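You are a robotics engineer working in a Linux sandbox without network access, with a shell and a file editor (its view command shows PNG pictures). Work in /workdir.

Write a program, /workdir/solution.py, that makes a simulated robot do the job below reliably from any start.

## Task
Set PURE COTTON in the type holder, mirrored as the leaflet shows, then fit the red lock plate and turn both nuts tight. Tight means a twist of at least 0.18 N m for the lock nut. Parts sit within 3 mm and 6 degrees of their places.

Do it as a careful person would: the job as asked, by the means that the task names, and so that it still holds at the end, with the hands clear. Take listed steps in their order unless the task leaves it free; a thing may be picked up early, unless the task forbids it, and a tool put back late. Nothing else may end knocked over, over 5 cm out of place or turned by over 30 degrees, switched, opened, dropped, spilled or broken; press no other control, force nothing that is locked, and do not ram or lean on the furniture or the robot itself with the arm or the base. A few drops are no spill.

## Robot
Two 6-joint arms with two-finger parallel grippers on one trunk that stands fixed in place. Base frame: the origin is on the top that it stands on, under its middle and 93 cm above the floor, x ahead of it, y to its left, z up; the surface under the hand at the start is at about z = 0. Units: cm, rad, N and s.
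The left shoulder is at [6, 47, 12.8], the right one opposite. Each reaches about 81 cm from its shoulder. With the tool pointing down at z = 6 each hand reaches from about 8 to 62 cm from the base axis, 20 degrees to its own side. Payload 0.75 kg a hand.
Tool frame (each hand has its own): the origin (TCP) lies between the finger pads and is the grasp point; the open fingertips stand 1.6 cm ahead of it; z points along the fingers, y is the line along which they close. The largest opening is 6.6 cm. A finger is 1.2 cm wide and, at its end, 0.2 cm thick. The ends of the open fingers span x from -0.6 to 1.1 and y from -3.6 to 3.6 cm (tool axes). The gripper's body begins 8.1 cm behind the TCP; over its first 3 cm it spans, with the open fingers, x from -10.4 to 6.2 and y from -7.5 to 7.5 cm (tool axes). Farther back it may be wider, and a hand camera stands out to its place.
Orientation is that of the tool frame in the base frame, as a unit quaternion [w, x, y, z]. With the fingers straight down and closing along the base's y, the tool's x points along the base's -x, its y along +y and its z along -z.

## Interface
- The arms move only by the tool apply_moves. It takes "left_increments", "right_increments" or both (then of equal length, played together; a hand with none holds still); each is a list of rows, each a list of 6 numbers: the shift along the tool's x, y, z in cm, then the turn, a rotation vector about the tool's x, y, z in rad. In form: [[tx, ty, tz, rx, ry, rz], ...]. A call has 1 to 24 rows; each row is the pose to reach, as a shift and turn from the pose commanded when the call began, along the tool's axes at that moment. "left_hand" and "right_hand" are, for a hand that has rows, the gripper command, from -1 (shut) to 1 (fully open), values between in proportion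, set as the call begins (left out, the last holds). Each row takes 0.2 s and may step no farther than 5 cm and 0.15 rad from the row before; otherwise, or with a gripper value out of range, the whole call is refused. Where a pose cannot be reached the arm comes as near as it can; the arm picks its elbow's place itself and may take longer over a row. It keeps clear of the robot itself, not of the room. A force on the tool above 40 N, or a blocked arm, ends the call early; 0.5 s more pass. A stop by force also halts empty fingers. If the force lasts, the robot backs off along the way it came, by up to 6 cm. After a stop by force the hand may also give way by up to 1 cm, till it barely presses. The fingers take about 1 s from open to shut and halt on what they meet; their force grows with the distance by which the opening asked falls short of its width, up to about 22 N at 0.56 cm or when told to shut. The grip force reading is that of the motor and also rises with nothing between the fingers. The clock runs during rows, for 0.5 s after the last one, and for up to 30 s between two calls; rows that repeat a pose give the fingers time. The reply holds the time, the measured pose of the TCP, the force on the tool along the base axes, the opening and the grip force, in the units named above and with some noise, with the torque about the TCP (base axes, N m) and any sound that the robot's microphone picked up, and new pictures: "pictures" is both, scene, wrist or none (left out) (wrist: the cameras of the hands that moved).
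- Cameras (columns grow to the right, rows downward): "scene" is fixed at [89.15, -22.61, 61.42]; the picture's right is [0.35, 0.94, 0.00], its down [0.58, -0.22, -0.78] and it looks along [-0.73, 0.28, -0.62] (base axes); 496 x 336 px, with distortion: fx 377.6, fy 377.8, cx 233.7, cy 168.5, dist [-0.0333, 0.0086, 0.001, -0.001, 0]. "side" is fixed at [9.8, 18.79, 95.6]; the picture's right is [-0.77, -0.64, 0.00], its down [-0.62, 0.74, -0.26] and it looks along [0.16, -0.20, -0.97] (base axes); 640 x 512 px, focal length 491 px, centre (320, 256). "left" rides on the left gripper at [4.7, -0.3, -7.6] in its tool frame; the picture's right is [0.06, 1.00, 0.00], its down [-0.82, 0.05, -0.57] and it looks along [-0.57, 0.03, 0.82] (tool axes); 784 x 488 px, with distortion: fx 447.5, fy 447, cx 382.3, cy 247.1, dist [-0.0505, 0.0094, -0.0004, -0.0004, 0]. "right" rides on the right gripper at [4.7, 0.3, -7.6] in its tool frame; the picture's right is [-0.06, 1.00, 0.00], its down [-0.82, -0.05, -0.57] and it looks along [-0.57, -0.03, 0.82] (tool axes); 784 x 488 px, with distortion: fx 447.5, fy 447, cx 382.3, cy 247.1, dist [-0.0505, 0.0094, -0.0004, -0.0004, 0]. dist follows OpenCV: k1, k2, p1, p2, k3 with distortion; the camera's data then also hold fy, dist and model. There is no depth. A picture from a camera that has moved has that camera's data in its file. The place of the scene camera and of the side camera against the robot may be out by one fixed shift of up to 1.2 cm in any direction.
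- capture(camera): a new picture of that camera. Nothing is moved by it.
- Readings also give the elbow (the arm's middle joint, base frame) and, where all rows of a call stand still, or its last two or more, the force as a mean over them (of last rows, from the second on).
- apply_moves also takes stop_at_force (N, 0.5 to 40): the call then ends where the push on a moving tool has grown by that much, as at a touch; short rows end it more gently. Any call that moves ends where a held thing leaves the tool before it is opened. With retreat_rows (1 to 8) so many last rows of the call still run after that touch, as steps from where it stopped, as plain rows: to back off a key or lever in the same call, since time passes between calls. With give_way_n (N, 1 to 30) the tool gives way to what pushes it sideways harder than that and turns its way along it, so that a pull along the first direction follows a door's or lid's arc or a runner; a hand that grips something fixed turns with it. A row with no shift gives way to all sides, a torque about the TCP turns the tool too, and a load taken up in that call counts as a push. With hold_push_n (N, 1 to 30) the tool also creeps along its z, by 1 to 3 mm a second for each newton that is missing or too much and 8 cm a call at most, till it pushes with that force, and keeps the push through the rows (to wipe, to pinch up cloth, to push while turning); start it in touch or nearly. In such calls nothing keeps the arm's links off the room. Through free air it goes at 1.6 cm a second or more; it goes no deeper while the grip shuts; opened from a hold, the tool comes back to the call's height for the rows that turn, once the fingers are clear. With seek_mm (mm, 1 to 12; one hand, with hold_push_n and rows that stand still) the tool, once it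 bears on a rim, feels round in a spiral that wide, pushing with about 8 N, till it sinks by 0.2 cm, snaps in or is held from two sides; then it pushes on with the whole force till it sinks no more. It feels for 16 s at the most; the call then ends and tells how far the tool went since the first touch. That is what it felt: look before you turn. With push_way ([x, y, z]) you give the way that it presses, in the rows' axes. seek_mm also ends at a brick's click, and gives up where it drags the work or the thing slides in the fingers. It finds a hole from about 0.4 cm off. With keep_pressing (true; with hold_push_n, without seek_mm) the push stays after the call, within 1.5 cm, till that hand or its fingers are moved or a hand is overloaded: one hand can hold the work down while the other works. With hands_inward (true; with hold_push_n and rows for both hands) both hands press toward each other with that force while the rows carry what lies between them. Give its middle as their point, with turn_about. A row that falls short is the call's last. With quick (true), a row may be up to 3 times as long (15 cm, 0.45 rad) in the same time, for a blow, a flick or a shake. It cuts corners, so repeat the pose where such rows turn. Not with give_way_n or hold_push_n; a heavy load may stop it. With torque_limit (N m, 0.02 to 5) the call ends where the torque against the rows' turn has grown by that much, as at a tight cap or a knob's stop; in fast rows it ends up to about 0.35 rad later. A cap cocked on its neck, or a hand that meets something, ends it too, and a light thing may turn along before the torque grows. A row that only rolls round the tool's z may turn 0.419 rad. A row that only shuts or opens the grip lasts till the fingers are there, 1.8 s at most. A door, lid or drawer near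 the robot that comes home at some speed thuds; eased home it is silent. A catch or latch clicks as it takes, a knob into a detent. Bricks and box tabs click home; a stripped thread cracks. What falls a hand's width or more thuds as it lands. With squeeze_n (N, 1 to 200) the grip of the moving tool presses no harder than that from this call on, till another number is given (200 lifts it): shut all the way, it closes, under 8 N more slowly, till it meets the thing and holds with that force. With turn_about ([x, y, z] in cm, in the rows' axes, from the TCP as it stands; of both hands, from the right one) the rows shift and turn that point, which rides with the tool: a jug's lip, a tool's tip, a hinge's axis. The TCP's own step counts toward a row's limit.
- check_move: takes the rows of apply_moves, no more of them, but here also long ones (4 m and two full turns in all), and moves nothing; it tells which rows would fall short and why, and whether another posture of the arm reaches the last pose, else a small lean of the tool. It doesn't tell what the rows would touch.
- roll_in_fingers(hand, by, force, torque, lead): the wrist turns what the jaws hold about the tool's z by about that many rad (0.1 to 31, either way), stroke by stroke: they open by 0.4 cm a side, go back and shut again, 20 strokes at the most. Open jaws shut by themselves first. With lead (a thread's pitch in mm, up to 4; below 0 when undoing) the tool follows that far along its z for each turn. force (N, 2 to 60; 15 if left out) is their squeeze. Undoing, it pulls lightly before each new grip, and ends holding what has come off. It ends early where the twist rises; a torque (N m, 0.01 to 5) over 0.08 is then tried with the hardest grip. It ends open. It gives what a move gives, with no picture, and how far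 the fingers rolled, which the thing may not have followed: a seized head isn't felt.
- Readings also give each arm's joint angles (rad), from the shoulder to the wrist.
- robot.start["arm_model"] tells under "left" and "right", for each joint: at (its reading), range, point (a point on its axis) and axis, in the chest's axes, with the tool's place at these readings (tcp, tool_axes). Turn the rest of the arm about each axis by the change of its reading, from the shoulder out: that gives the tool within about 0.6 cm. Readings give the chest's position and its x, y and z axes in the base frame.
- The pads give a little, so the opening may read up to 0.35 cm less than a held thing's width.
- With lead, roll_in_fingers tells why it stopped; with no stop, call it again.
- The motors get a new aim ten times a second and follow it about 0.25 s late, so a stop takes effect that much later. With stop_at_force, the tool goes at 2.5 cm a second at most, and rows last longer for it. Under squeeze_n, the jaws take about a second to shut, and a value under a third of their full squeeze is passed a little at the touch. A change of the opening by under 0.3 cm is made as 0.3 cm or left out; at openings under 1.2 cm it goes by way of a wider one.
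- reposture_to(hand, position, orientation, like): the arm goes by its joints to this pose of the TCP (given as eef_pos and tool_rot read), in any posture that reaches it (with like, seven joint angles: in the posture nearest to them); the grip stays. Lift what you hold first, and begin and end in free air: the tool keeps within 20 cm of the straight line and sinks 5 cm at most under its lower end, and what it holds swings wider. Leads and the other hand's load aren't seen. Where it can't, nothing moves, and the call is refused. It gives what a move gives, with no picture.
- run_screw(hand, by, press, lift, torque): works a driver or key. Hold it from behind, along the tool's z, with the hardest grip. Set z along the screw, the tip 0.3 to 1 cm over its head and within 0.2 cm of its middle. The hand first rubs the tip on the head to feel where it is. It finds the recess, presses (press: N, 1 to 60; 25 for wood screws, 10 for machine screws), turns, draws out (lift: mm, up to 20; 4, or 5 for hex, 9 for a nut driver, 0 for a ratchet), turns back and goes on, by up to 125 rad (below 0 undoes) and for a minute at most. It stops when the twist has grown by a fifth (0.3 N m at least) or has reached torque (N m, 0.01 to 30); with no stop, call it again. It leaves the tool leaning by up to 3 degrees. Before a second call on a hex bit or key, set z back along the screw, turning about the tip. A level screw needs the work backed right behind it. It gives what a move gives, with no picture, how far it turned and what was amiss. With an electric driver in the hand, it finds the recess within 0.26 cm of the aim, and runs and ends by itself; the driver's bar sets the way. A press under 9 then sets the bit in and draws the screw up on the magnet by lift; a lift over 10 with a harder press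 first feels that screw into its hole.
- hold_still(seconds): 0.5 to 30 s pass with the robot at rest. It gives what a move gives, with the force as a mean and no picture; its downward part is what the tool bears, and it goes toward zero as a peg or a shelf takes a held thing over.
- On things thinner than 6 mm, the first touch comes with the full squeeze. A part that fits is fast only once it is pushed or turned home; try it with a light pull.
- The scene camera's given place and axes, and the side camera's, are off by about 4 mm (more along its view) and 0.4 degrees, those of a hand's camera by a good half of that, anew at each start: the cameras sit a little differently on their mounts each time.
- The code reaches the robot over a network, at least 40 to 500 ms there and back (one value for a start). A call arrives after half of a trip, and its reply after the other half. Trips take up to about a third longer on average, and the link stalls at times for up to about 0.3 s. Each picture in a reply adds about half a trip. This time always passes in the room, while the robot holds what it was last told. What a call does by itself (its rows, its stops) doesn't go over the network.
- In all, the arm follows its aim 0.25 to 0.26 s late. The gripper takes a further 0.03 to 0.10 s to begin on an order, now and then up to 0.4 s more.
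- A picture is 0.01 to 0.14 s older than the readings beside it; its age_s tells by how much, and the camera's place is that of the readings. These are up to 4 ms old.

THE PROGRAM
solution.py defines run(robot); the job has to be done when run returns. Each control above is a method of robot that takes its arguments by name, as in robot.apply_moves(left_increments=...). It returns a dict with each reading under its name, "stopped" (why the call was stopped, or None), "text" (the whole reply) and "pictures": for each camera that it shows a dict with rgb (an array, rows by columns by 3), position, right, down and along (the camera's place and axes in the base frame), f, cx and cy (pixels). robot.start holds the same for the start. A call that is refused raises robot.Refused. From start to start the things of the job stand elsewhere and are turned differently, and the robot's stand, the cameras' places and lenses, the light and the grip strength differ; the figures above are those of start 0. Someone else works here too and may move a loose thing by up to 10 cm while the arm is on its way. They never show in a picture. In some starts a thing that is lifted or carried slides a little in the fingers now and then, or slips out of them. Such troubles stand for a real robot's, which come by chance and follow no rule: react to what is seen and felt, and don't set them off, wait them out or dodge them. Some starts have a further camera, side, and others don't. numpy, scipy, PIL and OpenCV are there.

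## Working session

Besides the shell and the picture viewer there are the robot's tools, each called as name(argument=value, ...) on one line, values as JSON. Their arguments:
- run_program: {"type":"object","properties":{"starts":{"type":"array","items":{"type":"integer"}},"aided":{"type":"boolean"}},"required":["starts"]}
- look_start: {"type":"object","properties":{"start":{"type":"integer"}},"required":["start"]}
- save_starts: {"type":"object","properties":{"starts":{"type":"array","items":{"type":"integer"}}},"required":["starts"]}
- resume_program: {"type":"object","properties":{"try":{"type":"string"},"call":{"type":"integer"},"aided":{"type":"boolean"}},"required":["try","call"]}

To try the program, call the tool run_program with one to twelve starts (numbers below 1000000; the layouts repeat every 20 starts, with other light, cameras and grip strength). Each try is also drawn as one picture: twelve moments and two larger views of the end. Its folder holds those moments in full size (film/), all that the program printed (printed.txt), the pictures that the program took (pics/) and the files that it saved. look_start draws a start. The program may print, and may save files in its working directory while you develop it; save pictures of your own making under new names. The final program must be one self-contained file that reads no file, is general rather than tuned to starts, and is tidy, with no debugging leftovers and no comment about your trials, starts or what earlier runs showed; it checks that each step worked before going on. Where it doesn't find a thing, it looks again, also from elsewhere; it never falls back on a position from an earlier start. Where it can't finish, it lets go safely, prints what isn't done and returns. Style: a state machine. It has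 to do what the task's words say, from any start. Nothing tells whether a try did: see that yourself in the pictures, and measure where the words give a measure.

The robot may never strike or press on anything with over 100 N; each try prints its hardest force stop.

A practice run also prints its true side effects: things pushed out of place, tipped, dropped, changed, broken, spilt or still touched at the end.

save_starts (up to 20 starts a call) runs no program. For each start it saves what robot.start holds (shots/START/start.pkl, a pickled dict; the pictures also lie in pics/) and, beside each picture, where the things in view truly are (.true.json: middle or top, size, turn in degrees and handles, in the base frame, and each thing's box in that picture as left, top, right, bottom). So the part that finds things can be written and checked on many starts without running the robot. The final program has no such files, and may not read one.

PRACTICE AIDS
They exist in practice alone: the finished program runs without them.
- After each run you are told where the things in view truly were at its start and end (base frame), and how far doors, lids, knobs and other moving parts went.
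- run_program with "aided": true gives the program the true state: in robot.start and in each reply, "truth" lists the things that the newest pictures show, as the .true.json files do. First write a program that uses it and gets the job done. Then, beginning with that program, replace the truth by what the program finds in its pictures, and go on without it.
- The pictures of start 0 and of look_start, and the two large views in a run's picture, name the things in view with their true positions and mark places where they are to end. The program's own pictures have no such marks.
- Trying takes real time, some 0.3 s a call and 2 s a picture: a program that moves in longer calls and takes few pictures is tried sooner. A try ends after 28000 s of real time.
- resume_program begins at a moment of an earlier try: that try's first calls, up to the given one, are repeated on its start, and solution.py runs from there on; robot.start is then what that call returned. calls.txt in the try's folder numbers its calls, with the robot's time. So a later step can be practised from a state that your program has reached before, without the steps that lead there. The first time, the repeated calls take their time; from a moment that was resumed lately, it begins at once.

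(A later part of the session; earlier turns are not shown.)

```bash
cd /workdir; cat src/d_find.py
```

```text
# ---------------------------------------------------------------- finding things in pictures

class Part:
    """A loose part. It is not `sure` while only a patch of its colour has been seen."""

    def __init__(self, kind, T, sure=True, distance=0.):
        self.kind, self.pose, self.sure, self.distance = kind, T, sure, distance

    @property
    def centre(self):
        return apply(self.pose, self.kind.middle)

    @property
    def hull(self):
        return apply(self.pose, self.kind.hull)

    @property
    def upright(self):
        return self.sure and self.kind.fitting > 0 and tilt_of(self.pose) < 6 * DEG


GROUND = np.arange(0, 70, 0.25), np.arange(-42, 42, 0.25)
GROUND_POINTS = np.stack(np.meshgrid(*GROUND, [0.]), -1)[:, :, 0]


def beyond_mat(mat, points):
    """How far points lie outside the mat's edge; negative on the mat."""
    return box_distance(apply(inv(mat), points)[..., :2], -MAT_SIZE / 2, MAT_SIZE / 2)


def best_rectangle(evidence, size, yaws, z):
    """The rectangle on the ground with most evidence inside and least around it: (score, pose)."""
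    steps = np.arange(-int(2 * norm(size)) - 6, int(2 * norm(size)) + 7) / 4
    spots = np.stack(np.meshgrid(steps, steps), -1)
    best = -1, None
    for yaw in yaws:
        outside = box_distance(spots @ rot(Z * yaw)[:2, :2], -size / 2, size / 2)
        kernel = np.clip(-4 * outside, -1, 1) * (outside < 1.5)
        score = cv2.filter2D(evidence.astype(np.float32), -1, kernel / abs(kernel).sum(), borderType=cv2.BORDER_CONSTANT)
        at = np.unravel_index(score.argmax(), score.shape)
        if score[at] > best[0]:
            best = score[at], flat_pose(*GROUND_POINTS[at][:2], z, yaw)
    return best


def find_mat(views):
    green, seen = np.moveaxis([view.rectify(view.green, shift(0, 0, MAT_TOP), *GROUND) for view in views], 1, 0)
    share = (green * seen).sum(0) / np.maximum(seen.sum(0), 1)
    evidence = (np.minimum(3 * share, 1.5) - 0.5) * seen.any(0)
    score, mat = best_rectangle(evidence, MAT_SIZE, np.arange(-12, 13) * DEG, 0)
    return mat if score > 0.25 else None


def find_holder(view, mat):
    """The holder's rough pose, which may be half a turn out, as the grey rectangle on the mat."""
    evidence = np.where(view.green, -1., np.where(view.brass | view.red, 0.4, 1))
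    evidence, seen = view.rectify(evidence, shift(0, 0, MAT_TOP + FLOOR), *GROUND)
    on_mat = np.clip(-beyond_mat(mat, GROUND_POINTS) / 2, 0, 1)
    evidence = np.where(evidence > 0, evidence * on_mat, 2 * evidence) * seen
    score, holder = best_rectangle(evidence, HOLDER_SIZE + 0.6, np.arange(0, 180, 3) * DEG, MAT_TOP)
    return holder if score > 0.3 else None


class Glyphs:
    """Every type's face in every turn, to be matched with pictures of a plane at ten pixels a cm."""
    HALF = 13

    def __init__(self):
        steps = np.arange(-self.HALF, self.HALF + 1) / 10
        spots = np.stack(np.meshgrid(steps, steps), -1)
        self.entries = [(kind, yaw) for kind in TYPES.values() for yaw in np.arange(0, kind.period - 0.01, 7.5 * DEG)]
        masks, faces = [], []
        for kind, yaw in self.entries:
            own = spots @ rot(Z * yaw)[:2, :2]
            mask = (abs(own) < kind.size[:2] / 2 - 0.05).all(-1)
            face = cv2.remap(cv2.GaussianBlur(kind.glyph, (0, 0), 2.5), np.float32(own * 40 + 59.5), None, cv2.INTER_LINEAR)
            masks.append(mask.ravel() / np.sqrt(mask.sum()))
            faces.append(unit(((face - face[mask].mean()) * mask).ravel()))
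        self.masks, self.faces = np.float32(masks).T, np.float32(faces).T

    def read(self, view, plane, half_extent):
        """Faces that lie in the plane this near to its origin, best first: (score, kind, the type's pose)."""
        xs, ys = (np.arange(-count, count + 1) / 10 for count in np.int32(np.multiply(half_extent, 10)) + self.HALF)
        grey = cv2.GaussianBlur(view.grey, (0, 0), view.scale(plane[:3, 3]) / 30)
        (grey, seen), (brass, _) = (view.rectify(image, plane, xs, ys) for image in (grey, view.warm))
        whole = cv2.erode(np.uint8(seen), cv2.getStructuringElement(cv2.MORPH_ELLIPSE, (19, 19))) > 0
        spots = np.argwhere(((cv2.blur(brass, (13, 13)) > 0.85) & whole)[self.HALF:-self.HALF, self.HALF:-self.HALF])
        if not len(spots):
            return []
        windows = np.lib.stride_tricks.sliding_window_view(grey - grey.mean(), (2 * self.HALF + 1,) * 2)
        patches = windows[spots[:, 0], spots[:, 1]].reshape(len(spots), -1)
        contrast = patches ** 2 @ np.float32(self.masks > 0) - (patches @ self.masks) ** 2
        scores = patches @ self.faces / np.sqrt(np.maximum(contrast, 0) + 3000)
        best, found = scores.max(1), []
        while best.max() > 0.55:
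            at = best.argmax()
            kind, yaw = self.entries[scores[at].argmax()]
            row, column = spots[at] + self.HALF
            found.append((best[at], kind, plane @ flat_pose(xs[column], ys[row], -TYPE_HEIGHT, yaw)))
            best[norm(spots - spots[at]) < 15] = 0
        return found


GLYPHS = Glyphs()
ON_LEVEL = np.array([0.4, 0.4, 0.1, 0.01, 0.01, 0.12])


def fitted(view, kind, T, spread=ON_LEVEL, reaches=(6, 4, 3, 2), cover=()):
    body = Body(kind.shape, T, spread)
    fit(view, [body], reaches, cover)
    return body


def fitted_any_way(view, kind, T, spread=ON_LEVEL, reaches=(6, 4, 3, 2), cover=()):
    """The best fit of a part in this pose, or turned to another in which it looks nearly the same."""
    body = fitted(view, kind, T, spread, reaches, cover)
    return max([body] + [fitted(view, kind, body.pose @ turn, spread, reaches, cover) for turn in kind.alike], key=lambda body: body.score)


def filled(view, kind, T):
    """How much of the part's silhouette has its colour; nothing if too little of it is in sight."""
    shadow = view.shadow(apply(T, kind.hull))
    seen = shadow & view.clear
    return (view.red if kind is PLATE else view.warm)[seen].mean() if seen.sum() > 0.75 * shadow.sum() else 0


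def patches_of(view, mask):
    """The connected patches of a mask."""
    mask = cv2.morphologyEx(np.uint8(mask & view.clear), cv2.MORPH_OPEN, np.ones((3, 3)))
    count, labels, stats, _ = cv2.connectedComponentsWithStats(cv2.morphologyEx(mask, cv2.MORPH_CLOSE, np.ones((5, 5))))
    return [labels == k for k in range(1, count) if stats[k, cv2.CC_STAT_AREA] > 200]


def lumps_of(view, patch):
    """The middle pixels of those parts of a patch that are wide enough to be a type or a nut."""
    solid = np.uint8(binary_fill_holes(patch))
    scale = view.scale(view.on_plane(np.argwhere(patch).mean(0)[::-1], MAT_TOP + 1)[0])
    width = cv2.GaussianBlur(cv2.distanceTransform(solid, cv2.DIST_L2, 5), (0, 0), 0.3 * scale) / scale
    while width.max() > 0.42:
        row, column = np.unravel_index(width.argmax(), width.shape)
        yield np.array([column, row], float)
        cv2.circle(width, (int(column), int(row)), int(2.3 * scale), 0, -1)


def resting_point(view, pixel, mat, height):
    """The point that a pixel shows, taking it to be this high over the mat or the table."""
    point = view.on_plane(pixel, MAT_TOP + height)[0]
    return point if beyond_mat(mat, point) < 0 else view.on_plane(pixel, height)[0]


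def find_types(view, mat, patch):
    """The types in a patch that stand on the mat."""
    footprint = view.on_plane(np.argwhere(patch)[::5, ::-1], MAT_TOP + TYPE_HEIGHT)
    low, high = footprint.min(0), footprint.max(0)
    for _, kind, T in GLYPHS.read(view, shift(*(low + high) / 2), np.clip((high - low)[:2] / 2 - 0.4, 0.2, 6)):
        if beyond_mat(mat, T[:3, 3]) < 0.8:
            body = fitted_any_way(view, kind, T, reaches=(3, 2, 2))
            if body.score > 0.5 and filled(view, kind, body.pose) > 0.85:
                yield Part(kind, body.pose)


def find_flat(view, mat, kind, patch, middle):
    """The nut or the plate if that, lying flat on the mat, is what the patch shows there."""
    point = view.on_plane(middle, MAT_TOP + kind.middle[2])[0]
    starts = [shift(*point - kind.middle)]
    if kind is PLATE:
        (x, y), sides, angle = cv2.minAreaRect(np.float32(view.on_plane(np.argwhere(patch)[::3, ::-1], point[2])[:, :2]))
        middle, unseen = flat_pose(x, y, MAT_TOP, angle * DEG + (sides[0] > sides[1]) * np.pi / 2), kind.size[1] - max(sides)
        starts = [middle @ shift(0, share * unseen, 0) for share in (0, -0.5, 0.5)]
    spread = ON_LEVEL * (1, 1, 1, 1, 1, kind is PLATE)
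    body = max((fitted_any_way(view, kind, T, spread, (10, 6, 3, 2)) for T in starts), key=lambda body: body.score)
    if body.score > (0.7 if kind is PLATE else 0.6) and filled(view, kind, body.pose) > 0.85 and beyond_mat(mat, body.pose[:3, 3]) < -0.4:
        return Part(kind, body.pose)


def uncovered(view, parts):
    """The pixels that none of these parts fills."""
    free = np.ones(view.clear.shape, bool)
    for part in parts:
        free &= ~view.shadow(part.hull, 1 + 0.22 * view.scale(part.centre))
    return free


def find_parts(view, mat, known):
    """The parts in the picture besides the known ones; what does not lie as usual comes back unsure."""
    def unsure(kind, pixel):
        return Part(kind, shift(*resting_point(view, pixel, mat, kind.middle[2]) - kind.middle), sure=False)

    ground = apply(inv(mat), view.ground(MAT_TOP))[..., :2]
    free = uncovered(view, known) & (ground > -MAT_SIZE / 2 - (12, 8)).all(-1) & (ground < MAT_SIZE / 2 + (4.6, 12)).all(-1)
    brass = free & (view.brass | view.warm & (abs(ground) < MAT_SIZE / 2 - 0.9).all(-1))
    found = [part for patch in patches_of(view, brass) for part in find_types(view, mat, patch)]
    for patch in patches_of(view, brass & uncovered(view, found)):
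        for middle in lumps_of(view, patch):
            found.append(find_flat(view, mat, NUT, patch, middle) or unsure(BLOCK, middle))
    for patch in patches_of(view, free & view.red):
        middle = np.argwhere(patch).mean(0)[::-1]
        if patch.sum() > 12 * view.scale(view.on_plane(middle, MAT_TOP)[0]) ** 2:
            found.append(find_flat(view, mat, PLATE, patch, middle) or unsure(PLATE, middle))
    for part in found:
        part.distance = norm(part.centre - view.pose[:3, 3])
    return found


def apart(view, one, other):
    """How far apart two sightings are across the line of sight; a plate's middle is less certain."""
    if (one.kind is PLATE) != (other.kind is PLATE):
        return np.inf
    return norm(view.project(one.centre) - view.project(other.centre)) / view.scale(one.centre) / (3 if one.kind is PLATE else 1)


def levelled(part, within=9 * DEG):
    """The part with the axis that is nearly upright made quite upright, if it has one."""
    axes = np.vstack([part.pose[:3, :3].T, -part.pose[:3, :3].T])
    up = axes[axes[:, 2].argmax()]
    if up[2] > np.cos(within):
        part.pose = pose(turn_between(up, Z) @ part.pose[:3, :3], part.centre) @ shift(*-part.kind.middle)
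    return part


def read_block(block, views, outward):
    """The type that a block is, if a view shows its face, and whether it is clear which side that is.

    Else it stays a block, whose face is taken to be the side that was least seen to be plain.
    """
    faces, guesses, steps = [], [], np.linspace(-0.6, 0.6, 13)
    for k, sign in itertools.product(range(3), (1, -1)):
        normal, along = sign * np.eye(3)[k], np.eye(3)[k - 1]
        size = np.roll(block.kind.size, 1 - k)[[0, 2, 1]]
        plane = block.pose @ pose(np.c_[along, np.cross(normal, along), normal], block.kind.middle + normal * size[2] / 2)
        contrasts = []
        for view in views:
            grey, seen = view.rectify(view.grey, plane, steps, steps)
            if angle_between(plane[:3, 2], view.pose[:3, 3] - plane[:3, 3]) < 74 * DEG and seen.all():
                contrasts.append(np.ptp(np.log(np.percentile(grey, (12, 88)) + 10)))
                for score, kind, T in GLYPHS.read(view, plane @ shift(0, 0, 0.08), (0.4, 0.4))[:1]:
                    askew = wrap(yaw_of(inv(plane) @ T), np.pi / 2)
                    if score > 0.68 and abs(askew) < 17 * DEG and contrasts[-1] > 0.3:
                        faces.append((score, Part(kind, T @ pose(rot(-Z * askew)))))
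        unplain = min(contrasts, default=0.55 if plane[2, 2] > -0.8 else 0.42)
        likely = min(unplain, 0.7) * (1 if size[2] > 1.8 else 0.6) + 0.02 * plane[:3, 2] @ outward
        guesses.append((likely, Part(block_kind(size), plane @ shift(0, 0, -size[2]))))
    ranked = sorted(faces or guesses, key=lambda option: -option[0])
    return ranked[0][1], bool(faces) or ranked[0][0] > ranked[1][0] + 0.07


def attitudes(most_tilt, yaws):
    """Rotations that tilt a part by up to so many degrees in all directions, in each of these yaws."""
    tilts = [rot(Z * way) @ X * tilt * DEG for tilt in range(0, most_tilt + 1, 11)
             for way in np.linspace(0, 2 * np.pi, int(33 * np.sin(tilt * DEG)) + 1, endpoint=False)]
    return [rot(tilt) @ rot(Z * yaw * DEG) for tilt in tilts for yaw in yaws]


def meeting_point(views, pixels, weights):
    """The point nearest to the lines of sight through these pixels."""
    eyes = np.array([view.pose[:3, 3] for view in views])
    rays = unit(np.array([view.on_plane(pixel, 0)[0] for view, pixel in zip(views, pixels)]) - eyes)
    across = (np.eye(3) - rays[:, :, None] * rays[:, None]) * np.reshape(weights, (-1, 1, 1))
    return np.linalg.lstsq(across.sum(0), np.einsum('nij,nj->i', across, eyes), rcond=None)[0]


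def fit_in_all(views, part, rounds):
    """Move a part till it agrees with pictures from different sides; returns how well it does."""
    kind = part.kind
    for spread, reaches in [((0.25, 0.1), (7, 5, 3))] * rounds + [((0.1, 0.012), (4, 2))]:
        bodies = [fitted(view, kind, part.pose, np.repeat(spread, 3), reaches) for view in views]
        weights = [body.score ** 4 + 1e-3 for body in bodies]
        centre = meeting_point(views, [view.project(apply(body.pose, kind.middle)) for view, body in zip(views, bodies)], weights)
        turn = np.average([rotvec(body.pose[:3, :3] @ part.pose[:3, :3].T) for body in bodies], 0, weights)
        part.pose = pose(rot(turn) @ part.pose[:3, :3], centre) @ shift(*-kind.middle)
    scores = sorted(body.score * filled(view, kind, body.pose) for view, body in zip(views, bodies))
    return np.mean(scores[len(views) > 2:])


def likely_poses(views, kind, point):
    """The attitudes and places near a point in which a part's edges best meet those of the pictures."""
    options = []
    for R in {BLOCK: attitudes(55, range(0, 90, 10)), NUT: attitudes(176, [0]), PLATE: attitudes(33, range(0, 180, 6))}[kind]:
        body = Body(kind.shape, pose(R, point) @ shift(*-kind.middle))
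        edges = [visible_edges(view, view.pose, body, [])[1:] for view in views]
        if min(len(pixels) for pixels, _ in edges) > 20:
            best = [best_shifts(view, pixels[::2], normals[::2], int((1.6 if kind is PLATE else 1.1) * view.scale(point)), keep=1)[0]
                    for view, (pixels, normals) in zip(views, edges)]
            scores = np.array([score for score, _, _ in best])
            centre = meeting_point(views, [view.project(point) + by for view, (_, _, by) in zip(views, best)], scores ** 4 + 1e-4)
            options.append((scores.sum(), Part(kind, pose(R, centre) @ shift(*-kind.middle))))
    parts = [part for _, part in sorted(options, key=lambda option: -option[0])]
    return parts[:8] + [part for part in parts[8:] if tilt_of(part.pose) < DEG][:3]


def identify(views, vague, point):
    """The part, lying in any way near a point, that pictures from different sides show best: (score, part)."""
    def best_of(parts, rounds):
        return max(((fit_in_all(views, part, rounds), part) for part in parts), key=lambda option: option[0], default=(0, None))

    options = []
    for kind in [PLATE] if vague is PLATE else [BLOCK, NUT]:
        score, part = best_of(likely_poses(views, kind, point), 2)
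        if part and kind is BLOCK:
            middle = part.pose @ shift(*kind.middle)
            kinds = [block_kind(np.roll((width, 2.16, 2.16), k)) for width in (1.65, 1.85, 2.05) for k in range(3)]
            score, part = best_of([Part(kind, middle @ shift(*-kind.middle)) for kind in kinds], 2)
        elif part:
            flips = [part.pose @ pose(rot(axis * np.pi), kind.middle) @ shift(*-kind.middle) for axis in (0 * X, X, Y, Z)]
            score, part = best_of([Part(kind, T) for T in flips if kind is NUT or T[2, 2] >= 0], 1)
        options.append((score, part))
    return max(options, key=lambda option: option[0])


def searched(view, part, spread, reach, cover):
    """The best fit of a part that may have been shifted over its level by some pixels."""
    bodies = []
    for camera in [view.pose] + camera_guesses(view, [Body(part.kind.shape, part.pose)], reach, cover=cover):
        moved = apply(view.pose @ inv(camera), part.centre)
        start = shift(*view.on_plane(view.project(moved), part.centre[2])[0] - part.centre) @ part.pose
        bodies.append(fitted(view, part.kind, start, spread, cover=cover))
    return fitted_any_way(view, part.kind, max(bodies, key=lambda body: body.score).pose, spread, cover=cover)


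def searched_flat_nut(view, centre, *search):
    """The best fit of a nut that lies flat, which is upside down if the collar shows on top."""
    upright, over = (searched(view, Part(NUT, pose(rot(X * angle), centre) @ shift(*-NUT.middle)), *search) for angle in (0, np.pi))
    collar = Body(NUT_COLLAR, over.pose)
    fit(view, [collar], (2,))
    return over if collar.score > 0.65 else upright
```

```bash
cd /workdir; cat src/e_arm.py
```

```text
# ---------------------------------------------------------------- the arms

def turns(axis, angles):
    """Rotations about one of the coordinate axes, for an array of angles."""
    angles = np.asarray(angles, float)
    out = np.zeros(angles.shape + (3, 3))
    i, j = (axis + 1) % 3, (axis + 2) % 3
    out[..., axis, axis] = 1
    out[..., i, i] = out[..., j, j] = np.cos(angles)
    out[..., j, i] = np.sin(angles)
    out[..., i, j] = -out[..., j, i]
    return out


class Kinematics:
    """Closed-form kinematics of one arm; the left arm is the mirror image of the right."""
    JOINTS = [0, 1, 3, 4, 5, 6]
    TOOL_AXES = np.array([[0, 0, 1.], [0, 1, 0], [-1, 0, 0]])

    def __init__(self, side, start):
        model = start['arm_model'][side]
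        points = np.array(model['point'])
        self.mirror = np.diag([1, -1 if side == 'left' else 1, 1, 1.])
        self.shoulder = points[1] + start['chest position']
        upper = points[3] - points[1]
        self.upper, self.fore, self.hand = norm(upper), norm(points[5] - points[3]), norm(model['tcp'] - points[5])
        reach = turns(2, model['at'][0]).T @ self.mirror[:3, :3] @ upper
        self.crank = np.arctan2(reach[0], reach[2]) - model['at'][1]
        self.limits = np.array(model['range'])[self.JOINTS]

    def forward(self, q):
        q = np.moveaxis(q, -1, 0)
        upper = turns(2, q[0]) @ turns(1, q[1] + self.crank)
        fore = turns(2, q[0]) @ turns(1, q[1] + q[2] - np.pi / 2)
        tool = fore @ turns(0, q[3]) @ turns(1, q[4]) @ turns(0, q[5]) @ self.TOOL_AXES
        place = upper[..., 2] * self.upper + fore[..., 0] * self.fore + tool[..., 2] * self.hand
        return shift(*self.shoulder) @ self.mirror @ pose(tool, place) @ self.mirror

    def inverse(self, T):
        """Joint angles for one pose or an array of poses, and by how much the arm is short of stretched."""
        T = self.mirror @ shift(*-self.shoulder) @ T @ self.mirror
        wrist = T[..., :3, 3] - self.hand * T[..., :3, 2]
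        swing, distance = np.arctan2(wrist[..., 1], wrist[..., 0]), norm(wrist)
        bend = np.arccos(np.clip((distance ** 2 - self.upper ** 2 - self.fore ** 2) / (2 * self.upper * self.fore), -1, 1))
        lift = (np.arctan2(norm(wrist[..., :2]), wrist[..., 2]) - self.crank
                - np.arctan2(self.fore * np.sin(bend), self.upper + self.fore * np.cos(bend)))
        fore = turns(2, swing) @ turns(1, lift + bend + self.crank - np.pi / 2)
        M = np.swapaxes(fore, -1, -2) @ T[..., :3, :3] @ self.TOOL_AXES.T
        q = np.stack([swing, lift, bend + self.crank, np.arctan2(M[..., 1, 0], -M[..., 2, 0]),
                      np.arccos(np.clip(M[..., 0, 0], -1, 1)), np.arctan2(M[..., 0, 1], M[..., 0, 2])], -1)
        return q, self.upper + self.fore - distance


class Calibration:
    """Kalman filter over each arm's joint offsets and camera mount, and the holder's place on the mat."""
    PER_ARM = np.array([0.012, 0.015, 0.02, 0.05, 0.05, 0.05, 0.25, 0.25, 0.25, 0.005, 0.005, 0.005])
    PLAY = np.array([0.08, 0.08, 0.09, 0.007, 0.007, 0.005])

    def __init__(self):
        self.mean = np.zeros(27)
        self.covariance = np.diag(np.r_[self.PER_ARM, self.PER_ARM, 3, 3, 0.2] ** 2)

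    def holder(self, mean=None):
        x, y, yaw = (self.mean if mean is None else mean)[24:]
        return flat_pose(x, y, MAT_TOP, yaw)

    def put_holder(self, T, spread):
        self.mean[24:] = T[0, 3], T[1, 3], yaw_of(T)
        self.covariance[24:] = self.covariance[:, 24:] = 0
        self.loosen_holder(spread)

    def loosen_holder(self, spread):
        self.covariance[24:, 24:] += np.diag(np.array([spread, spread, spread / 10]) ** 2)

    def linearise(self, predict):
        """A predicted pose, and how it changes (along its own axes) with the filter's state."""
        base = predict(self.mean)
        back = inv(base)
        J = np.zeros((6, len(self.mean)))
        for k in range(len(self.mean)):
            D = (back @ predict(self.mean + 1e-5 * (np.arange(len(self.mean)) == k))) / 1e-5
            J[:, k] = D[0, 3], D[1, 3], D[2, 3], D[2, 1], D[0, 2], D[1, 0]
        return base, J

    def doubt(self, predict):
        """The covariance of a predicted pose."""
        J = self.linearise(predict)[1]
        return J @ self.covariance @ J.T + np.diag(self.PLAY ** 2)

    def update(self, predict, measured, info, play, gate=40):
        """Take in a measured pose unless it is too far from the predicted one."""
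        noise = np.linalg.inv(info + np.diag([0.1] * 3 + [10] * 3)) + np.diag(np.square(play))
        before = self.mean.copy()
        for _ in range(2):
            predicted, J = self.linearise(predict)
            miss = pose_to_twist(inv(predicted) @ measured) + J @ (self.mean - before)
            total = J @ self.covariance @ J.T + noise
            if miss @ np.linalg.solve(total, miss) > gate:
                self.mean = before
                return False
            gain = self.covariance @ J.T @ np.linalg.inv(total)
            self.mean = before + gain @ miss
        self.covariance = self.covariance - gain @ total @ gain.T
        return True


class Trouble(Exception):
    """A step did not go as it should."""


class Arm:
    """One arm. Poses given to and returned by it are true ones, as far as the calibration knows.

    `load` is the part that it holds, with its pose in the tool frame. `sag` is how far the joints would
    rest from their commands if they had no friction.
    """
    FULL_GAP = 6.6

    def __init__(self, side, link, calibration):
        self.side, self.link, self.calibration = side, link, calibration
        self.kinematics = Kinematics(side, link.reading)
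        self.first, self.hand_of = (0, -1) if side == 'left' else (12, 1)
        self.command, self.sag = self.kinematics.forward(self.angles), np.zeros(6)
        self.load = self.open_view = None
        self.calibrated, self.surveyed = False, 0

    def read(self, name):
        return self.link.reading[f'{self.side}_{name}']

    @property
    def angles(self):
        """The joints as they are read."""
        return np.array(self.read('joint angles'))[Kinematics.JOINTS]

    @property
    def joints(self):
        """The joints as they are commanded."""
        return self.kinematics.inverse(self.command)[0]

    @property
    def rolled(self):
        """How far the last joint has turned about the tool's z."""
        return self.hand_of * self.joints[5]

    @property
    def friction(self):
        """How far friction lets each joint trail its command; the shoulder's grows with the reach."""
        return np.array([2, 0.37 * norm((self.command[:3, 3] - self.kinematics.shoulder)[:2]), 6.5, 2.5, 3.2, 2.5]) / 1000

    @property
    def offsets(self):
        return self.calibration.mean[self.first:self.first + 6]

    @property
    def gap(self):
        return self.read('finger_gap')

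    @property
    def twist(self):
        """The torque that resists the tool's rolling forward."""
        return -np.dot(self.read('wrist_torque'), self.command[:3, 2])

    def mount(self, mean=None):
        mean = self.calibration.mean if mean is None else mean
        return CAMERA_MOUNT[self.side] @ twist_to_pose(mean[self.first + 6:self.first + 12])

    def tool_model(self):
        """The tool's present true pose as a function of the calibration's state."""
        q = self.angles
        return lambda mean: self.kinematics.forward(q + mean[self.first:self.first + 6])

    @property
    def tool(self):
        return self.tool_model()(self.calibration.mean)

    @property
    def carried(self):
        return Part(self.load.kind, self.tool @ self.load.pose)

    def joints_for(self, T):
        return self.kinematics.inverse(T)[0] - self.offsets

    def can_reach(self, T, slack=1.0):
        q, left = self.kinematics.inverse(T)
        q = q - self.offsets
        low, high = self.kinematics.limits.T
        return (left > slack) & (q > low + 0.13).all(-1) & (q < high - 0.13).all(-1) & (q[..., 4] > 0.3) & (abs(q[..., 3]) < 1.7)

    def effort(self, T):
        """Roughly the seconds that it takes to get to a pose."""
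        return (abs(self.joints_for(T) - self.joints) * (2.5, 2.5, 2, 1.4, 1.4, 1.4)).max(-1)

    def path(self, stations, step):
        """Commanded poses that take the joints through these stations in steps that a row can make."""
        out = []
        for a, b in zip(stations, stations[1:]):
            for count in range(1, 200):
                poses = self.kinematics.forward(np.linspace(a, b, count + 1))
                steps = inv(poses[:-1]) @ poses[1:]
                if norm(steps[:, :3, 3]).max() <= step and norm(rotvec(steps[:, :3, :3])).max() <= 0.14:
                    break
            out += list(poses[1:])
        return out

    def play(self, poses, opening=None, **options):
        """Send commanded poses (as they would be read); returns why the arm stopped early, if it did."""
        if opening is not None:
            options[f'{self.side}_hand'] = float(np.clip(2 * opening / self.FULL_GAP - 1, -1, 1))
        stopped = None
        for first in range(0, len(poses), 24):
            batch = poses[first:first + 24]
            options[f'{self.side}_increments'] = [pose_to_twist(inv(self.command) @ T).tolist() for T in batch]
            reply = self.link.call('apply_moves', **options)
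            stopped = reply['stopped'] or ('out of reach' if 'out of reach' in reply['text'] else None)
            self.command = self.kinematics.forward(self.angles) if stopped else batch[-1]
            if stopped:
                break
        if self.load and self.gap < 1.2:
            raise Trouble(f'the {self.load.kind.name} slipped out of the {self.side} hand')
        return stopped

    def move(self, poses, **options):
        stopped = self.play(poses, **options)
        if stopped:
            raise Trouble(f'the {self.side} arm was stopped: {stopped}')

    def follow(self, start, end, up, **options):
        """Take the joints from start to end with the shoulder raised by `up`.

        The shoulder comes down last, so that friction leaves the tool a little high and never low.
        """
        shoulder, trail = np.eye(6)[1], self.friction[1] + self.sag[1]
        first, last = start - shoulder * (up + trail), end - shoulder * max(up + trail, 0.075)
        poses = self.path([self.joints, first, last], 4.) + self.path([last, end], 2.5)
        self.move(poses + poses[-1:], **options)
        self.sag[1] = self.angles[1] - end[1] + self.friction[1]

    def nudge(self, target, step=0.5, **options):
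        """Go to a pose nearby.

        Each joint's command first leaps ahead by what friction will take up. In the end it comes back
        to where the joint is not strained, so that this does not creep on.
        """
        here, there, friction = self.angles, self.joints_for(target), self.friction
        self.sag = np.clip(self.sag, here - self.joints - friction, here - self.joints + friction)
        lead = friction * np.clip((there - here) / 0.003, -1, 1) - self.sag
        poses = self.path([self.joints, here + lead], 4.) + self.path([here + lead, there + lead], step)
        self.move(poses + [poses[-1], self.kinematics.forward(there - self.sag)], **options)
        self.sag += 0.7 * (self.angles - there)

    def trim(self, by):
        """Shift the fingertips a little with the wrist alone, which has the least friction."""
        wrist, tip = apply(self.tool, [-Z * self.kinematics.hand, TIP])
        self.nudge(pose(turn_between(tip - wrist, tip + by - wrist), wrist) @ shift(*-wrist) @ self.tool)

    def lift(self, by):
        self.nudge(shift(*by) @ self.tool, 1.5)

    def feel(self):
        """Press down lightly and feel round in a small spiral, till the load sinks onto its stud."""
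        self.play([self.command] * 3, hold_push_n=2, seek_mm=3, push_way=(-self.tool[2, :3]).tolist())
        self.command = self.kinematics.forward(self.angles)

    def roll(self, by, rate, **options):
        """Turn the last joint alone, at `rate` a row."""
        shares = np.linspace(0, 1, int(np.ceil(abs(by) / rate)) + 1)[1:]
        return self.play([self.command @ pose(rot(Z * by * share)) for share in [*shares, 1, 1]], **options)

    def grip(self, opening, rows=3):
        self.play([self.command] * rows, opening)

    def look(self):
        """A picture from the hand's camera, with its calibrated pose and the fingers masked out."""
        view = View(self.link.robot.capture(camera=self.side)['pictures'][self.side])
        tool = self.tool_model()
        view.camera_model = lambda mean: tool(mean) @ self.mount(mean)
        view.pose = view.camera_model(self.calibration.mean)
        self.hide_fingers(view)
        return view

    def hide_fingers(self, view):
        for solid in FINGER_SOLIDS:
            for points in on_fingers(solid, self.gap):
                view.clear &= ~view.shadow(apply(view.pose @ inv(self.mount()), points), 4)

    def would_show(self, tools, points):
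        """For each tool pose and each point, whether a type there would be seen well enough to be read."""
        cameras = tools @ self.mount()
        pixels = self.open_view.pixels(carry(inv(cameras), points))
        rays = cameras[:, None, :3, 3] - points
        return self.open_view.sees(pixels) & (norm(rays) < 36) & (angle_between(rays, Z) < 42 * DEG)

    def calibrate_mount(self, picture):
        """Find where the camera sits from the outline of the open fingers."""
        view = View(picture)
        fingers = Body(Shape([line for lines in on_fingers(FINGER_EDGES, self.gap) for line in lines], spacing=0.15), np.eye(4))
        view.pose = self.mount()
        self.open_view = View(picture)
        self.hide_fingers(self.open_view)
        self.open_view.clear = cv2.distanceTransform(np.uint8(self.open_view.clear), cv2.DIST_L2, 3) > 32
        doubt = np.diag(self.calibration.PER_ARM[6:] ** 2)
        best = 0, None, None
        for offset in np.vstack([np.zeros(3), corners((-0.22,) * 3, (0.22,) * 3)]):
            mount, info = fit(view, [fingers], (20, 12, 7, 4, 2), doubt=doubt, start=view.pose @ shift(*offset))
            if fingers.score > best[0]:
                best = fingers.score, mount, info
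        return best[0] > 0.7 and self.calibration.update(self.mount, best[1], best[2], [0.02, 0.02, 0.03, 0.002, 0.002, 0.002])


class Link:
    """The robot and its newest readings."""

    def __init__(self, robot):
        self.robot, self.reading = robot, robot.start

    def call(self, name, **arguments):
        self.reading = getattr(self.robot, name)(**arguments)
        return self.reading
```

```bash
cd /workdir; cat dev/hooks.py; cat dev/lg.sh; cat dev/show.py dev/zoom.py; bash dev/lg.sh 031_start163 1150 1450 | cut -c1-220
```

```text
# ===== dev hooks =====
import pickle, time, traceback, builtins
LOGFILE = open('log.txt', 'w', buffering=1)
def print(*a, **k):
    builtins.print(*a, file=LOGFILE)
    if a and isinstance(a[0], str) and (': ' in a[0][:24] or a[0].startswith(('The ', 'the '))) and not a[0].startswith(' '): builtins.print(f'[{now():.0f}]', *[str(x)[:150] for x in a])
np.set_printoptions(precision=2, suppress=True, linewidth=200)
LOG = {'views': [], 'job': None, 'truth': None, 'state': ''}
def tw(T): return pose_to_twist(T) * [1, 1, 1, 57.3, 57.3, 57.3]
def now(): return LOG['job'].link.reading.get('time', 0)
def hook(cls, name, after=None, before=None):
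    f = getattr(cls, name) if cls else globals()[name]
    def g(*a, **k):
        if before: before(*a, **k)
        r = f(*a, **k)
        if after: after(r, *a, **k)
        return r
    g.__name__ = name
    if cls: setattr(cls, name, g)
    else: globals()[name] = g
def desc(p): return f"{p.kind.name if p.sure else '?' + p.kind.name}@{p.centre}y{yaw_of(p.pose) / DEG:.0f}t{tilt_of(p.pose) / DEG:.0f}"
def _look(v, arm):
    j = LOG['job']; v.index = len(LOG['views'])
    LOG['views'].append(dict(jpg=cv2.imencode('.webp', v.rgb, [cv2.IMWRITE_WEBP_QUALITY, 97])[1], K=v.K, pose=v.pose, clear=np.packbits(v.clear), side=arm.side, gap=arm.gap, tool=arm.tool, mount=arm.mount(),
        q=arm.angles, state=LOG['state'], time=now(), load=arm.load and (arm.load.kind.name, arm.load.pose.copy()), mat=j.bench.mat, holder=j.bench.holder,
        cal=(j.calibration.mean.copy(), j.calibration.covariance.copy()), truth=LOG['truth'], places=[(p.kind.name, p.spot.copy(), p.filled) for p in j.bench.places], parts=[(p.kind.name, p.pose.copy(), p.sure) for p in j.bench.parts]))
    print(f'   look #{v.index} {arm.side} t={now():.0f}')
hook(Arm, 'look', _look)
def _match(r, s, view, cover=(), by_ends=False):
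    H = r.holder; LOG['views'][view.index]['seen_holder'] = H
    t = next((t for t in LOG['truth'] or [] if 'holder' in t['name']), None)
    print(f'      holder {r.score:.2f} off {tw(inv(s.calibration.holder()) @ H)} at {H[:2, 3]} {yaw_of(H) / DEG:.1f}', f"true {t['centre'][:2]} {t['yaw']}" if t else '')
hook(Skills, 'match_holder', _match)
def _place(r, s, view, holder, place): print(f'      place {place.kind.name} {r[0].score:.2f} n{r[0].count} off {r[1] * [1, 1, 1, 57.3, 57.3, 57.3]}')
hook(Skills, 'see_place', _place)
def _nudge(r, a, target, *x, **k):
    H = LOG['job'].bench.holder[:3, :3]
    print(f'         nudge miss {H.T @ (apply(a.tool, TIP) - apply(target, TIP))} {"trim" * bool(norm((target - LOG["before"])[:3] @ (0, 0, -a.kinematics.hand, 1)) < 1e-4)} F {np.round(H.T @ a.read("contact_force"))} t={now():.0f}')
hook(Arm, 'nudge', _nudge, lambda a, *x, **k: LOG.update(before=a.tool))
hook(Skills, 'steer', lambda r, s, t, w, *x: print(f'        steer {r}'))
hook(Arm, 'roll', lambda r, a, by, *x, **k: print(f'         roll {by:.2f} -> {r and r[:17]} q5 {a.joints[5]:.2f} twist {a.twist:.2f} gap {a.gap} z {a.tool[2, 3]:.2f} t={now():.0f}'))
hook(Arm, 'grip', lambda r, a, o, *x, **k: o == 0 and print(f'         shut gap {a.gap} gf {a.read("grip_force")}'))
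hook(Bench, 'confirm', lambda r, b, v, e: print('      confirm', r and desc(r)))
hook(None, 'searched', lambda r, v, p, *a: print(f'      searched {r.score:.2f} n{r.count} moved {tw(inv(p.pose) @ r.pose)}'))
LOG['moves'] = []
def _play(r, a, poses, opening=None, **k):
    LOG['moves'].append(dict(side=a.side, state=LOG['state'], t=now(), rows=a.kinematics.inverse(np.array(poses))[0], cmd=a.joints, q=a.angles, raw=a.read('joint angles') if f'{a.side}_joint angles' in a.link.reading else None, F=a.read('contact_force'), load=bool(a.load), stopped=r))
hook(Arm, 'play', _play)
def _capture(f):
    def g(**k):
        r = f(**k); LOG['truth'] = r.get('truth'); return r
    return g
class Spy:
    def __init__(s, r): s.r = r; s.capture = _capture(r.capture)
    def __getattr__(s, n): return getattr(s.r, n)
def _load(b, s, view):
    LOG['views'][view.index]['seen_load'] = s.arm.load.pose.copy()
    print(f'      load {b.score:.2f} n{b.count} vs plan {tw(inv(s.plan.grip.hold) @ s.arm.mount() @ b.pose)} gap {s.arm.gap}')
hook(Skills, 'see_load', _load)
def _call(r, s, name, **k):
    extra = [l for l in r['text'].split('\n') if not l.startswith(('left_', 'right_', 'chest', 'time', 'taken')) and 'joints allow' not in l and 'torque grew' not in l]
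    if extra: print('      reply:', extra)
hook(Link, 'call', _call)
hook(None, 'read_block', lambda r, *a: print('      read_block', desc(r[0]), r[0].kind.size, r[0].pose[:3, 2], r[1]))
hook(None, 'identify', lambda r, *a: print(f'      identify {r[0]:.2f}', r[1] and desc(r[1])))
def _state(name):
    def before(s):
        LOG['state'] = name
        if name != 'choose': print(f'{name} t={now():.0f} cpu={time.process_time() - LOG["cpu"]:.0f} {s.arm.side}')
        if name in ('approach',): p = s.plan; print(f'   {p.grip.arm.side} {desc(p.grip.part)} -> {"place" if p.place else "aside " + str(p.spot[:3, 3]) + " tilt %.0f" % (tilt_of(p.spot) / DEG)} tooltilt {angle_between((p.grip.part.pose @ p.grip.tool)[:3, 2], -Z) / DEG:.0f} open {p.grip.opening:.1f} cost {p.cost:.1f}')
        if name == 'inspect': print('  ', desc(s.doubtful))
    def after(r, s):
        if name == 'survey' and s.unseen is None: print('   mat', s.bench.mat[:2, 3], yaw_of(s.bench.mat) / DEG, 'parts', len(s.bench.parts)); [print('     ', desc(p)) for p in s.bench.parts]
    hook(Job, name, after, before)
for n in ('find_holder', 'calibrate', 'survey', 'choose', 'inspect', 'approach', 'go_down', 'push', 'pick', 'put_aside', 'set_part', 'release', 'check_holder', 'reach_nut', 'run_nut_down', 'tighten_nut', 'recover', 'finish', 'choose_for_load', 'begin_survey'):
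    if hasattr(Job, n): _state(n)
def run(robot):
    LOG['cpu'] = time.process_time()
    LOG['job'] = job = Job(Spy(robot))
    try: job.run()
    except Exception: print('ERROR: ' + traceback.format_exc()[-140:]); print(' ' + traceback.format_exc())
    finally: pickle.dump(LOG['views'], open('views.pkl', 'wb')); pickle.dump(LOG['moves'], open('moves.pkl', 'wb'))
#!/bin/sh
# lg.sh RUN from to  -> log lines between these times
awk -v a=$2 -v b=$3 '{ if (match($0,/t=[0-9]+/)) t=substr($0,RSTART+2,RLENGTH-2)+0; if (t>=a && t<=b) print }' /workdir/runs/$1/log.txt
from exp import *
# show.py RUN i j k ... : views with the known parts drawn
V=runviews(sys.argv[1]); ims=[]
KINDS={**TYPES,'lock plate':PLATE,'lock nut':NUT,'type':BLOCK}
for i in map(int,sys.argv[2:]):
    v=V[i]; d=v.d; B=[Body(KINDS[n].shape,T) for n,T,s in d['parts'] if s]
    if 'seen_load' in d: B.append(Body(KINDS[d['load'][0]].shape,inv(d['mount'])@d['seen_load'],held=True))
    if 'seen_holder' in d: B.append(Body(HOLDER,d['seen_holder']))
    im=v.rgb[:,:,::-1].copy()
    for b in B:
        for p in visible_edges(v,v.pose,b,B)[1]: im[int(round(p[1])),int(round(p[0]))]=(255,0,255)
    ims.append(label(im,f"#{i} {d['state']} t={d['time']:.0f}"))
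sheet(ims,2 if len(ims)<5 else 3,sc=1 if len(ims)<5 else .7)
from exp import *
# zoom.py RUN i j k ... : the held part with its fit, enlarged
V=runviews(sys.argv[1]); ims=[]
KINDS={**TYPES,'lock plate':PLATE,'lock nut':NUT,'type':BLOCK}
for i in map(int,sys.argv[2:]):
    v=V[i]; d=v.d; B=[]
    if 'seen_load' in d: B.append(Body(KINDS[d['load'][0]].shape,inv(d['mount'])@d['seen_load'],held=True))
    if 'seen_holder' in d: B.append(Body(HOLDER,d['seen_holder'])); B+=[Body(KINDS[n].shape,d['seen_holder']@T) for n,T,f in d['places'] if f]
    im=draw(v,v.pose,B,sc=3,col=(255,0,255))
    ims.append(label(im[0:720,800:1520],f"#{i} {d['state']} t={d['time']:.0f}"))
sheet(ims,2)
         roll 5.20 -> None q5 2.60 twist 0.05 gap 2.33 z 5.44 t=1153
run_nut_down t=1155 cpu=64 right
         roll -5.20 -> None q5 -2.60 twist -0.01 gap 4.85 z 5.50 t=1159
   look #124 right t=1159
      holder 0.80 off [-0.01 -0.05  0.12  0.02  0.23 -0.37] at [32.73  5.6 ] -176.8 true [33.0, 6.0] -176.0
        steer [ 0.01 -0.02  0.17]
         shut gap 2.37 gf 22.0
         roll 5.20 -> None q5 2.60 twist 0.06 gap 2.33 z 5.50 t=1170
run_nut_down t=1172 cpu=65 right
         roll -5.20 -> None q5 -2.60 twist 0.00 gap 4.85 z 5.50 t=1176
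   look #125 right t=1176
      holder 0.80 off [ 0.08 -0.02  0.08  0.07  0.22  0.12] at [32.65  5.62] -176.6 true [33.0, 6.0] -176.0
         nudge miss [-0.04 -0.13  0.  ] trim F [-1. -2. -0.] t=1178
         nudge miss [ 0.04 -0.05  0.  ] trim F [ 3.  6. -3.] t=1180
        steer [-0.05 -0.05  0.2 ]
         shut gap 2.37 gf 21.5
         roll 5.20 -> stopped in row 6  q5 -1.46 twist -0.11 gap 2.37 z 5.55 t=1185
tighten_nut t=1187 cpu=65 right
         roll -0.40 -> None q5 -1.86 twist 0.02 gap 4.77 z 5.55 t=1188
   look #126 right t=1188
      holder 0.72 off [ 0.02 -0.06  0.06 -0.16  0.42  0.25] at [32.63  5.67] -176.4 true [33.0, 6.0] -176.0
         nudge miss [ 0.1  -0.03  0.05]  F [ -6. -13.   1.] t=1191
         nudge miss [-0.01  0.02 -0.06] trim F [ -6. -15.   1.] t=1193
        steer [-0.01 -0.01 -0.  ]
         shut gap 2.41 gf 22.1
         roll 0.41 -> None q5 -1.45 twist 0.31 gap 2.37 z 5.31 t=1197
         nudge miss [ 0.1   0.13 -0.13]  F [-0. -0. -1.] t=1201
approach t=1201 cpu=66 right
   right lock nut@[19.68  6.24  1.23]y-178t43 -> aside [27.   -2.75  1.12] tilt 0 tooltilt 12 open 4.5 cost 2.1
   look #127 right t=1204
      searched 0.73 n98 moved [-0.12 -0.01 -0.09  2.29 -0.85 -0.  ]
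      confirm lock nut@[19.83  6.27  1.25]y-178t43
go_down t=1204 cpu=66 right
         nudge miss [0.04 0.19 0.05]  F [ 4. 15. -4.] t=1207
         nudge miss [-0.01 -0.03 -0.17]  F [ -3. -16.   2.] t=1209
        steer [-0.01 -0.03 -0.17]
         nudge miss [ 0.12 -0.04 -0.07]  F [ 1.  4. -2.] t=1212
        steer [ 0.12 -0.04 -0.07]
pick t=1212 cpu=66 right
         shut gap 2.37 gf 22.2
         nudge miss [-0.09  0.19 -0.38]  F [-0. -5. -1.] t=1216
put_aside t=1216 cpu=66 right
   look #128 right t=1219
      load 0.88 n67 vs plan [ 0.07 -0.   -0.08  0.37 -1.44  0.  ] gap 2.37
         nudge miss [-0.05  0.   -0.01]  F [-2. -4. -0.] t=1223
        steer [-0.05  0.   -0.01]
         nudge miss [0.01 0.08 0.25]  F [ 3.  3. -0.] t=1225
         nudge miss [-0.   -0.09  0.14]  F [ 4.  4. -0.] t=1226
        steer [-0.   -0.09  0.14]
         nudge miss [-0.19 -0.19  0.32]  F [-1.  1.  2.] t=1231
   look #129 right t=1231
approach t=1231 cpu=67 right
   right lock nut@[25.39 -2.64  1.88]y-0t0 -> place tooltilt 10 open 4.5 cost 1.4
   look #130 right t=1235
      searched 0.71 n78 moved [ 0.03  0.01  0.26 -0.03 -0.08  0.  ]
      searched 0.42 n132 moved [-0.05 -0.01 -0.09  0.1  -0.    0.  ]
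      confirm lock nut@[25.63 -2.81  2.09]y0t0
go_down t=1235 cpu=67 right
         nudge miss [ 0.09  0.16 -0.16]  F [ 0. -0. -1.] t=1238
         nudge miss [ 0.13  0.04 -0.02]  F [ 0.  1. -1.] t=1240
        steer [ 0.13  0.04 -0.02]
         nudge miss [ 0.06 -0.   -0.11]  F [-2. -4. -1.] t=1242
        steer [ 0.06 -0.   -0.11]
pick t=1242 cpu=67 right
         shut gap 2.41 gf 21.7
         nudge miss [ 0.25  0.36 -0.38]  F [ 1.  1. -4.] t=1246
set_part t=1246 cpu=67 right
   look #131 right t=1249
      load 0.77 n65 vs plan [ 0.1   0.04  0.13 -0.22 -0.85  0.  ] gap 2.41
      holder 0.89 off [-0.07  0.1   0.18 -0.21  0.41  0.38] at [32.7   5.58] -176.0 true [33.0, 5.9] -176.0
         nudge miss [-0.01 -0.22 -0.12]  F [ 2.  5. -3.] t=1253
         nudge miss [-0.02  0.02  0.06] trim F [ 2.  4. -3.] t=1254
        steer [-0.03  0.02 -0.08]
   look #132 right t=1254
      load 0.72 n66 vs plan [ 0.14  0.02  0.17 -0.22  0.12  0.  ] gap 2.41
      holder 0.87 off [ 0.03 -0.02  0.14  0.07  0.16 -0.  ] at [32.67  5.6 ] -176.0 true [33.0, 5.9] -176.0
         nudge miss [-0.07 -0.11 -0.18]  F [-1.  0. -3.] t=1257
         nudge miss [ 0.02 -0.   -0.  ] trim F [ 2.  8. -4.] t=1259
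        steer [-0.05 -0.   -0.19]
         nudge miss [0.   0.03 0.04]  F [ 1.  3. -5.] t=1261
        steer [0.   0.03 0.04]
   look #133 right t=1261
      load 0.75 n66 vs plan [ 0.15  0.04  0.08 -0.68 -0.63  0.  ] gap 2.41
      holder 0.88 off [-0.01  0.1   0.14  0.32  0.15  0.26] at [32.69  5.5 ] -175.8 true [33.0, 5.9] -176.0
release t=1261 cpu=69 right
         nudge miss [0.1  0.15 0.04]  F [ 5. 14. -6.] t=1266
   look #134 right t=1268
      holder 0.88 off [-0.03 -0.05  0.23 -0.03  0.62 -0.16] at [32.71  5.55] -175.9 true [33.0, 5.9] -176.0
      place lock nut 0.84 n78 off [ 0.02 -0.02  0.35  0.09  0.11 -0.  ]
reach_nut t=1268 cpu=69 right
   look #135 right t=1271
      holder 0.82 off [-0.03 -0.06  0.17 -0.02  0.59  0.15] at [32.74  5.61] -175.8 true [33.0, 5.9] -176.0
         nudge miss [ 0.06 -0.02  0.04]  F [ -6. -13.   1.] t=1275
        steer [ 0.06 -0.02  0.04]
run_nut_down t=1275 cpu=70 right
         roll 0.00 -> None q5 -2.60 twist -0.02 gap 4.77 z 6.61 t=1276
   look #136 right t=1276
      holder 0.79 off [0.1  0.02 0.18 0.49 0.22 0.04] at [32.64  5.58] -175.7 true [33.0, 5.9] -176.0
         nudge miss [-0.04  0.1   0.01]  F [ 5. 13. -5.] t=1280
        steer [-0.04  0.1   0.01]
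         shut gap 2.41 gf 21.4
         roll 5.20 -> None q5 2.60 twist 0.04 gap 2.41 z 5.95 t=1287
run_nut_down t=1289 cpu=70 right
         roll -5.20 -> None q5 -2.60 twist -0.05 gap 4.81 z 6.07 t=1293
   look #137 right t=1293
      holder 0.69 off [-0.1   0.1   0.19  0.48  0.04 -0.31] at [32.75  5.49] -176.0 true [33.0, 5.9] -176.0
run_nut_down: the nut is not on its stud
recover t=1293 cpu=71 right
         nudge miss [-0.01 -0.04 -0.28]  F [ 1.  1. -3.] t=1300
check_holder t=1300 cpu=71 right
   look #138 right t=1302
      holder 0.80 off [ 0.07 -0.06  0.12  0.13  0.55 -0.04] at [32.67  5.55] -176.1 true [33.0, 5.9] -176.0
      place diamond 0.80 n72 off [-0.   -0.01 -0.   -0.01 -0.    0.09]
      place E 0.78 n103 off [-0.   -0.01  0.   -0.   -0.01  0.14]
      place R 0.72 n113 off [ 0.01 -0.02 -0.    0.   -0.   -0.03]
      place U 0.74 n99 off [-0.01  0.02  0.   -0.03 -0.   -0.33]
      place N 0.91 n103 off [ 0.01  0.01 -0.    0.01  0.   -0.11]
      place O 0.85 n100 off [ 0.04  0.01 -0.    0.01  0.01 -0.1 ]
      place T 0.86 n87 off [ 0.05  0.   -0.    0.02  0.   -0.06]
      place T 0.88 n76 off [ 0.03  0.01 -0.    0.01  0.01 -0.03]
   look #139 right t=1307
      holder 0.82 off [ 0.05  0.1  -0.06  0.32  0.56  0.02] at [32.62  5.44] -176.1 true [33.0, 5.9] -176.0
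      place P 0.84 n98 off [-0.03 -0.02  0.   -0.   -0.03 -0.19]
      place diamond 0.84 n72 off [-0.02  0.01  0.   -0.02 -0.01  0.01]
      place O 0.86 n100 off [ 0.04  0.02 -0.    0.01  0.02 -0.04]
      place C 0.73 n98 off [0.06 0.02 0.   0.   0.03 0.04]
      place lock plate 0.81 n171 off [ 0.01 -0.02 -0.   -0.    0.02 -0.  ]
      place lock nut 0.82 n93 off [ 0.   -0.   -0.05 -0.01 -0.03 -0.  ]
      place lock nut 0.39 n93 off [-0.01 -0.01  0.49  0.03 -0.01  0.  ]
   look #140 right t=1314
      holder 0.77 off [-0.03 -0.13 -0.03  0.47  0.41  0.1 ] at [32.65  5.57] -175.9 true [33.0, 5.9] -176.0
      place lock nut 0.40 n98 off [ 0.02 -0.    0.58 -0.08  0.13  0.  ]
the lock nut does not sit in its place
inspect t=1314 cpu=74 right
   ?lock nut@[25.26  7.89  4.15]y34t1
   look #141 right t=1321
   look #142 right t=1327
inspect t=1327 cpu=75 right
   ?type@[ 27.27 -28.12   1.07]y0t0
   look #143 right t=1332
   look #144 right t=1337
      identify 0.57 type@[ 27.1  -27.36   1.03]y-6t6
      read_block type@[ 27.1  -27.36   1.03]y166t90 [2.05 2.16 2.16] [ 1.  -0.1  0. ] True
   look #145 right t=1345
      identify 0.60 type@[ 27.21 -27.6    1.93]y2t43
      read_block type@[ 27.21 -27.6    1.93]y2t92 [2.16 1.65 2.16] [ 0.06 -1.   -0.03] False
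   look #146 right t=1355
      identify 0.57 type@[ 27.4  -27.63   0.69]y0t10
      read_block type@[ 27.4  -27.63   0.69]y128t96 [2.16 2.16 2.05] [-0.99 -0.01 -0.11] False
   look #147 right t=1365
      identify 0.54 type@[ 27.39 -27.19   1.9 ]y-2t45
      read_block type@[ 27.39 -27.19   1.9 ]y-2t90 [2.16 2.05 2.16] [-0.04 -1.   -0.  ] False
inspect t=1365 cpu=95 right
   ?type@[ 51.8  -28.25   1.07]y0t0
   look #148 right t=1376
   look #149 right t=1381
inspect t=1381 cpu=96 right
   ?type@[ 42.06 -29.71   1.07]y0t0
   look #150 right t=1386
   look #151 right t=1390
   look #152 right t=1396
begin_survey t=1396 cpu=97 right
check_holder t=1396 cpu=97 right
   look #153 right t=1401
      holder 0.84 off [0.08 0.05 0.05 0.22 0.42 0.02] at [32.58  5.52] -175.9 true [33.0, 5.9] -176.0
      place diamond 0.96 n72 off [-0.   -0.01 -0.   -0.01 -0.    0.02]
      place E 0.85 n103 off [-0.01 -0.01  0.   -0.01  0.   -0.26]
      place R 0.75 n113 off [ 0.   -0.02 -0.   -0.    0.   -0.13]
      place U 0.76 n99 off [-0.01  0.01  0.   -0.03 -0.   -0.35]
      place N 0.90 n103 off [ 0.    0.01  0.    0.01  0.   -0.04]
      place O 0.86 n100 off [ 0.03  0.01 -0.    0.01  0.01 -0.18]
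      place T 0.80 n87 off [ 0.04  0.   -0.    0.01  0.   -0.3 ]
      place T 0.81 n76 off [ 0.03  0.01 -0.    0.01  0.01 -0.02]
   look #154 right t=1404
      holder 0.82 off [-0.03 -0.    0.04  0.06  0.5  -0.05] at [32.61  5.53] -176.0 true [33.0, 5.9] -176.0
      place P 0.87 n88 off [-0.04 -0.02  0.    0.   -0.01 -0.15]
      place diamond 0.85 n72 off [-0.01  0.    0.   -0.02 -0.01 -0.03]
      place O 0.82 n100 off [0.04 0.02 0.   0.   0.02 0.09]
      place C 0.74 n87 off [0.07 0.02 0.   0.   0.02 0.03]
      place lock plate 0.72 n184 off [ 0.   -0.02  0.    0.    0.01 -0.12]
      place lock nut 0.88 n92 off [-0.   -0.   -0.04  0.05  0.02  0.  ]
survey t=1404 cpu=99 right
   look #155 right t=1409
   look #156 right t=1412
   look #157 right t=1416
   look #158 right t=1420
   look #159 right t=1423
   look #160 right t=1427
   look #161 right t=1431
   look #162 right t=1435
survey t=1441 cpu=100 left
   look #163 left t=1445
   look #164 left t=1449
```

```bash
cd /workdir/dev; python3 show.py 031_start163 135 136 137 139 140 141; ls ../runs/031_start163
```

```text
calls.txt
film
film.png
log.txt
moves.pkl
pics
printed.txt
solution.py
views.pkl
```

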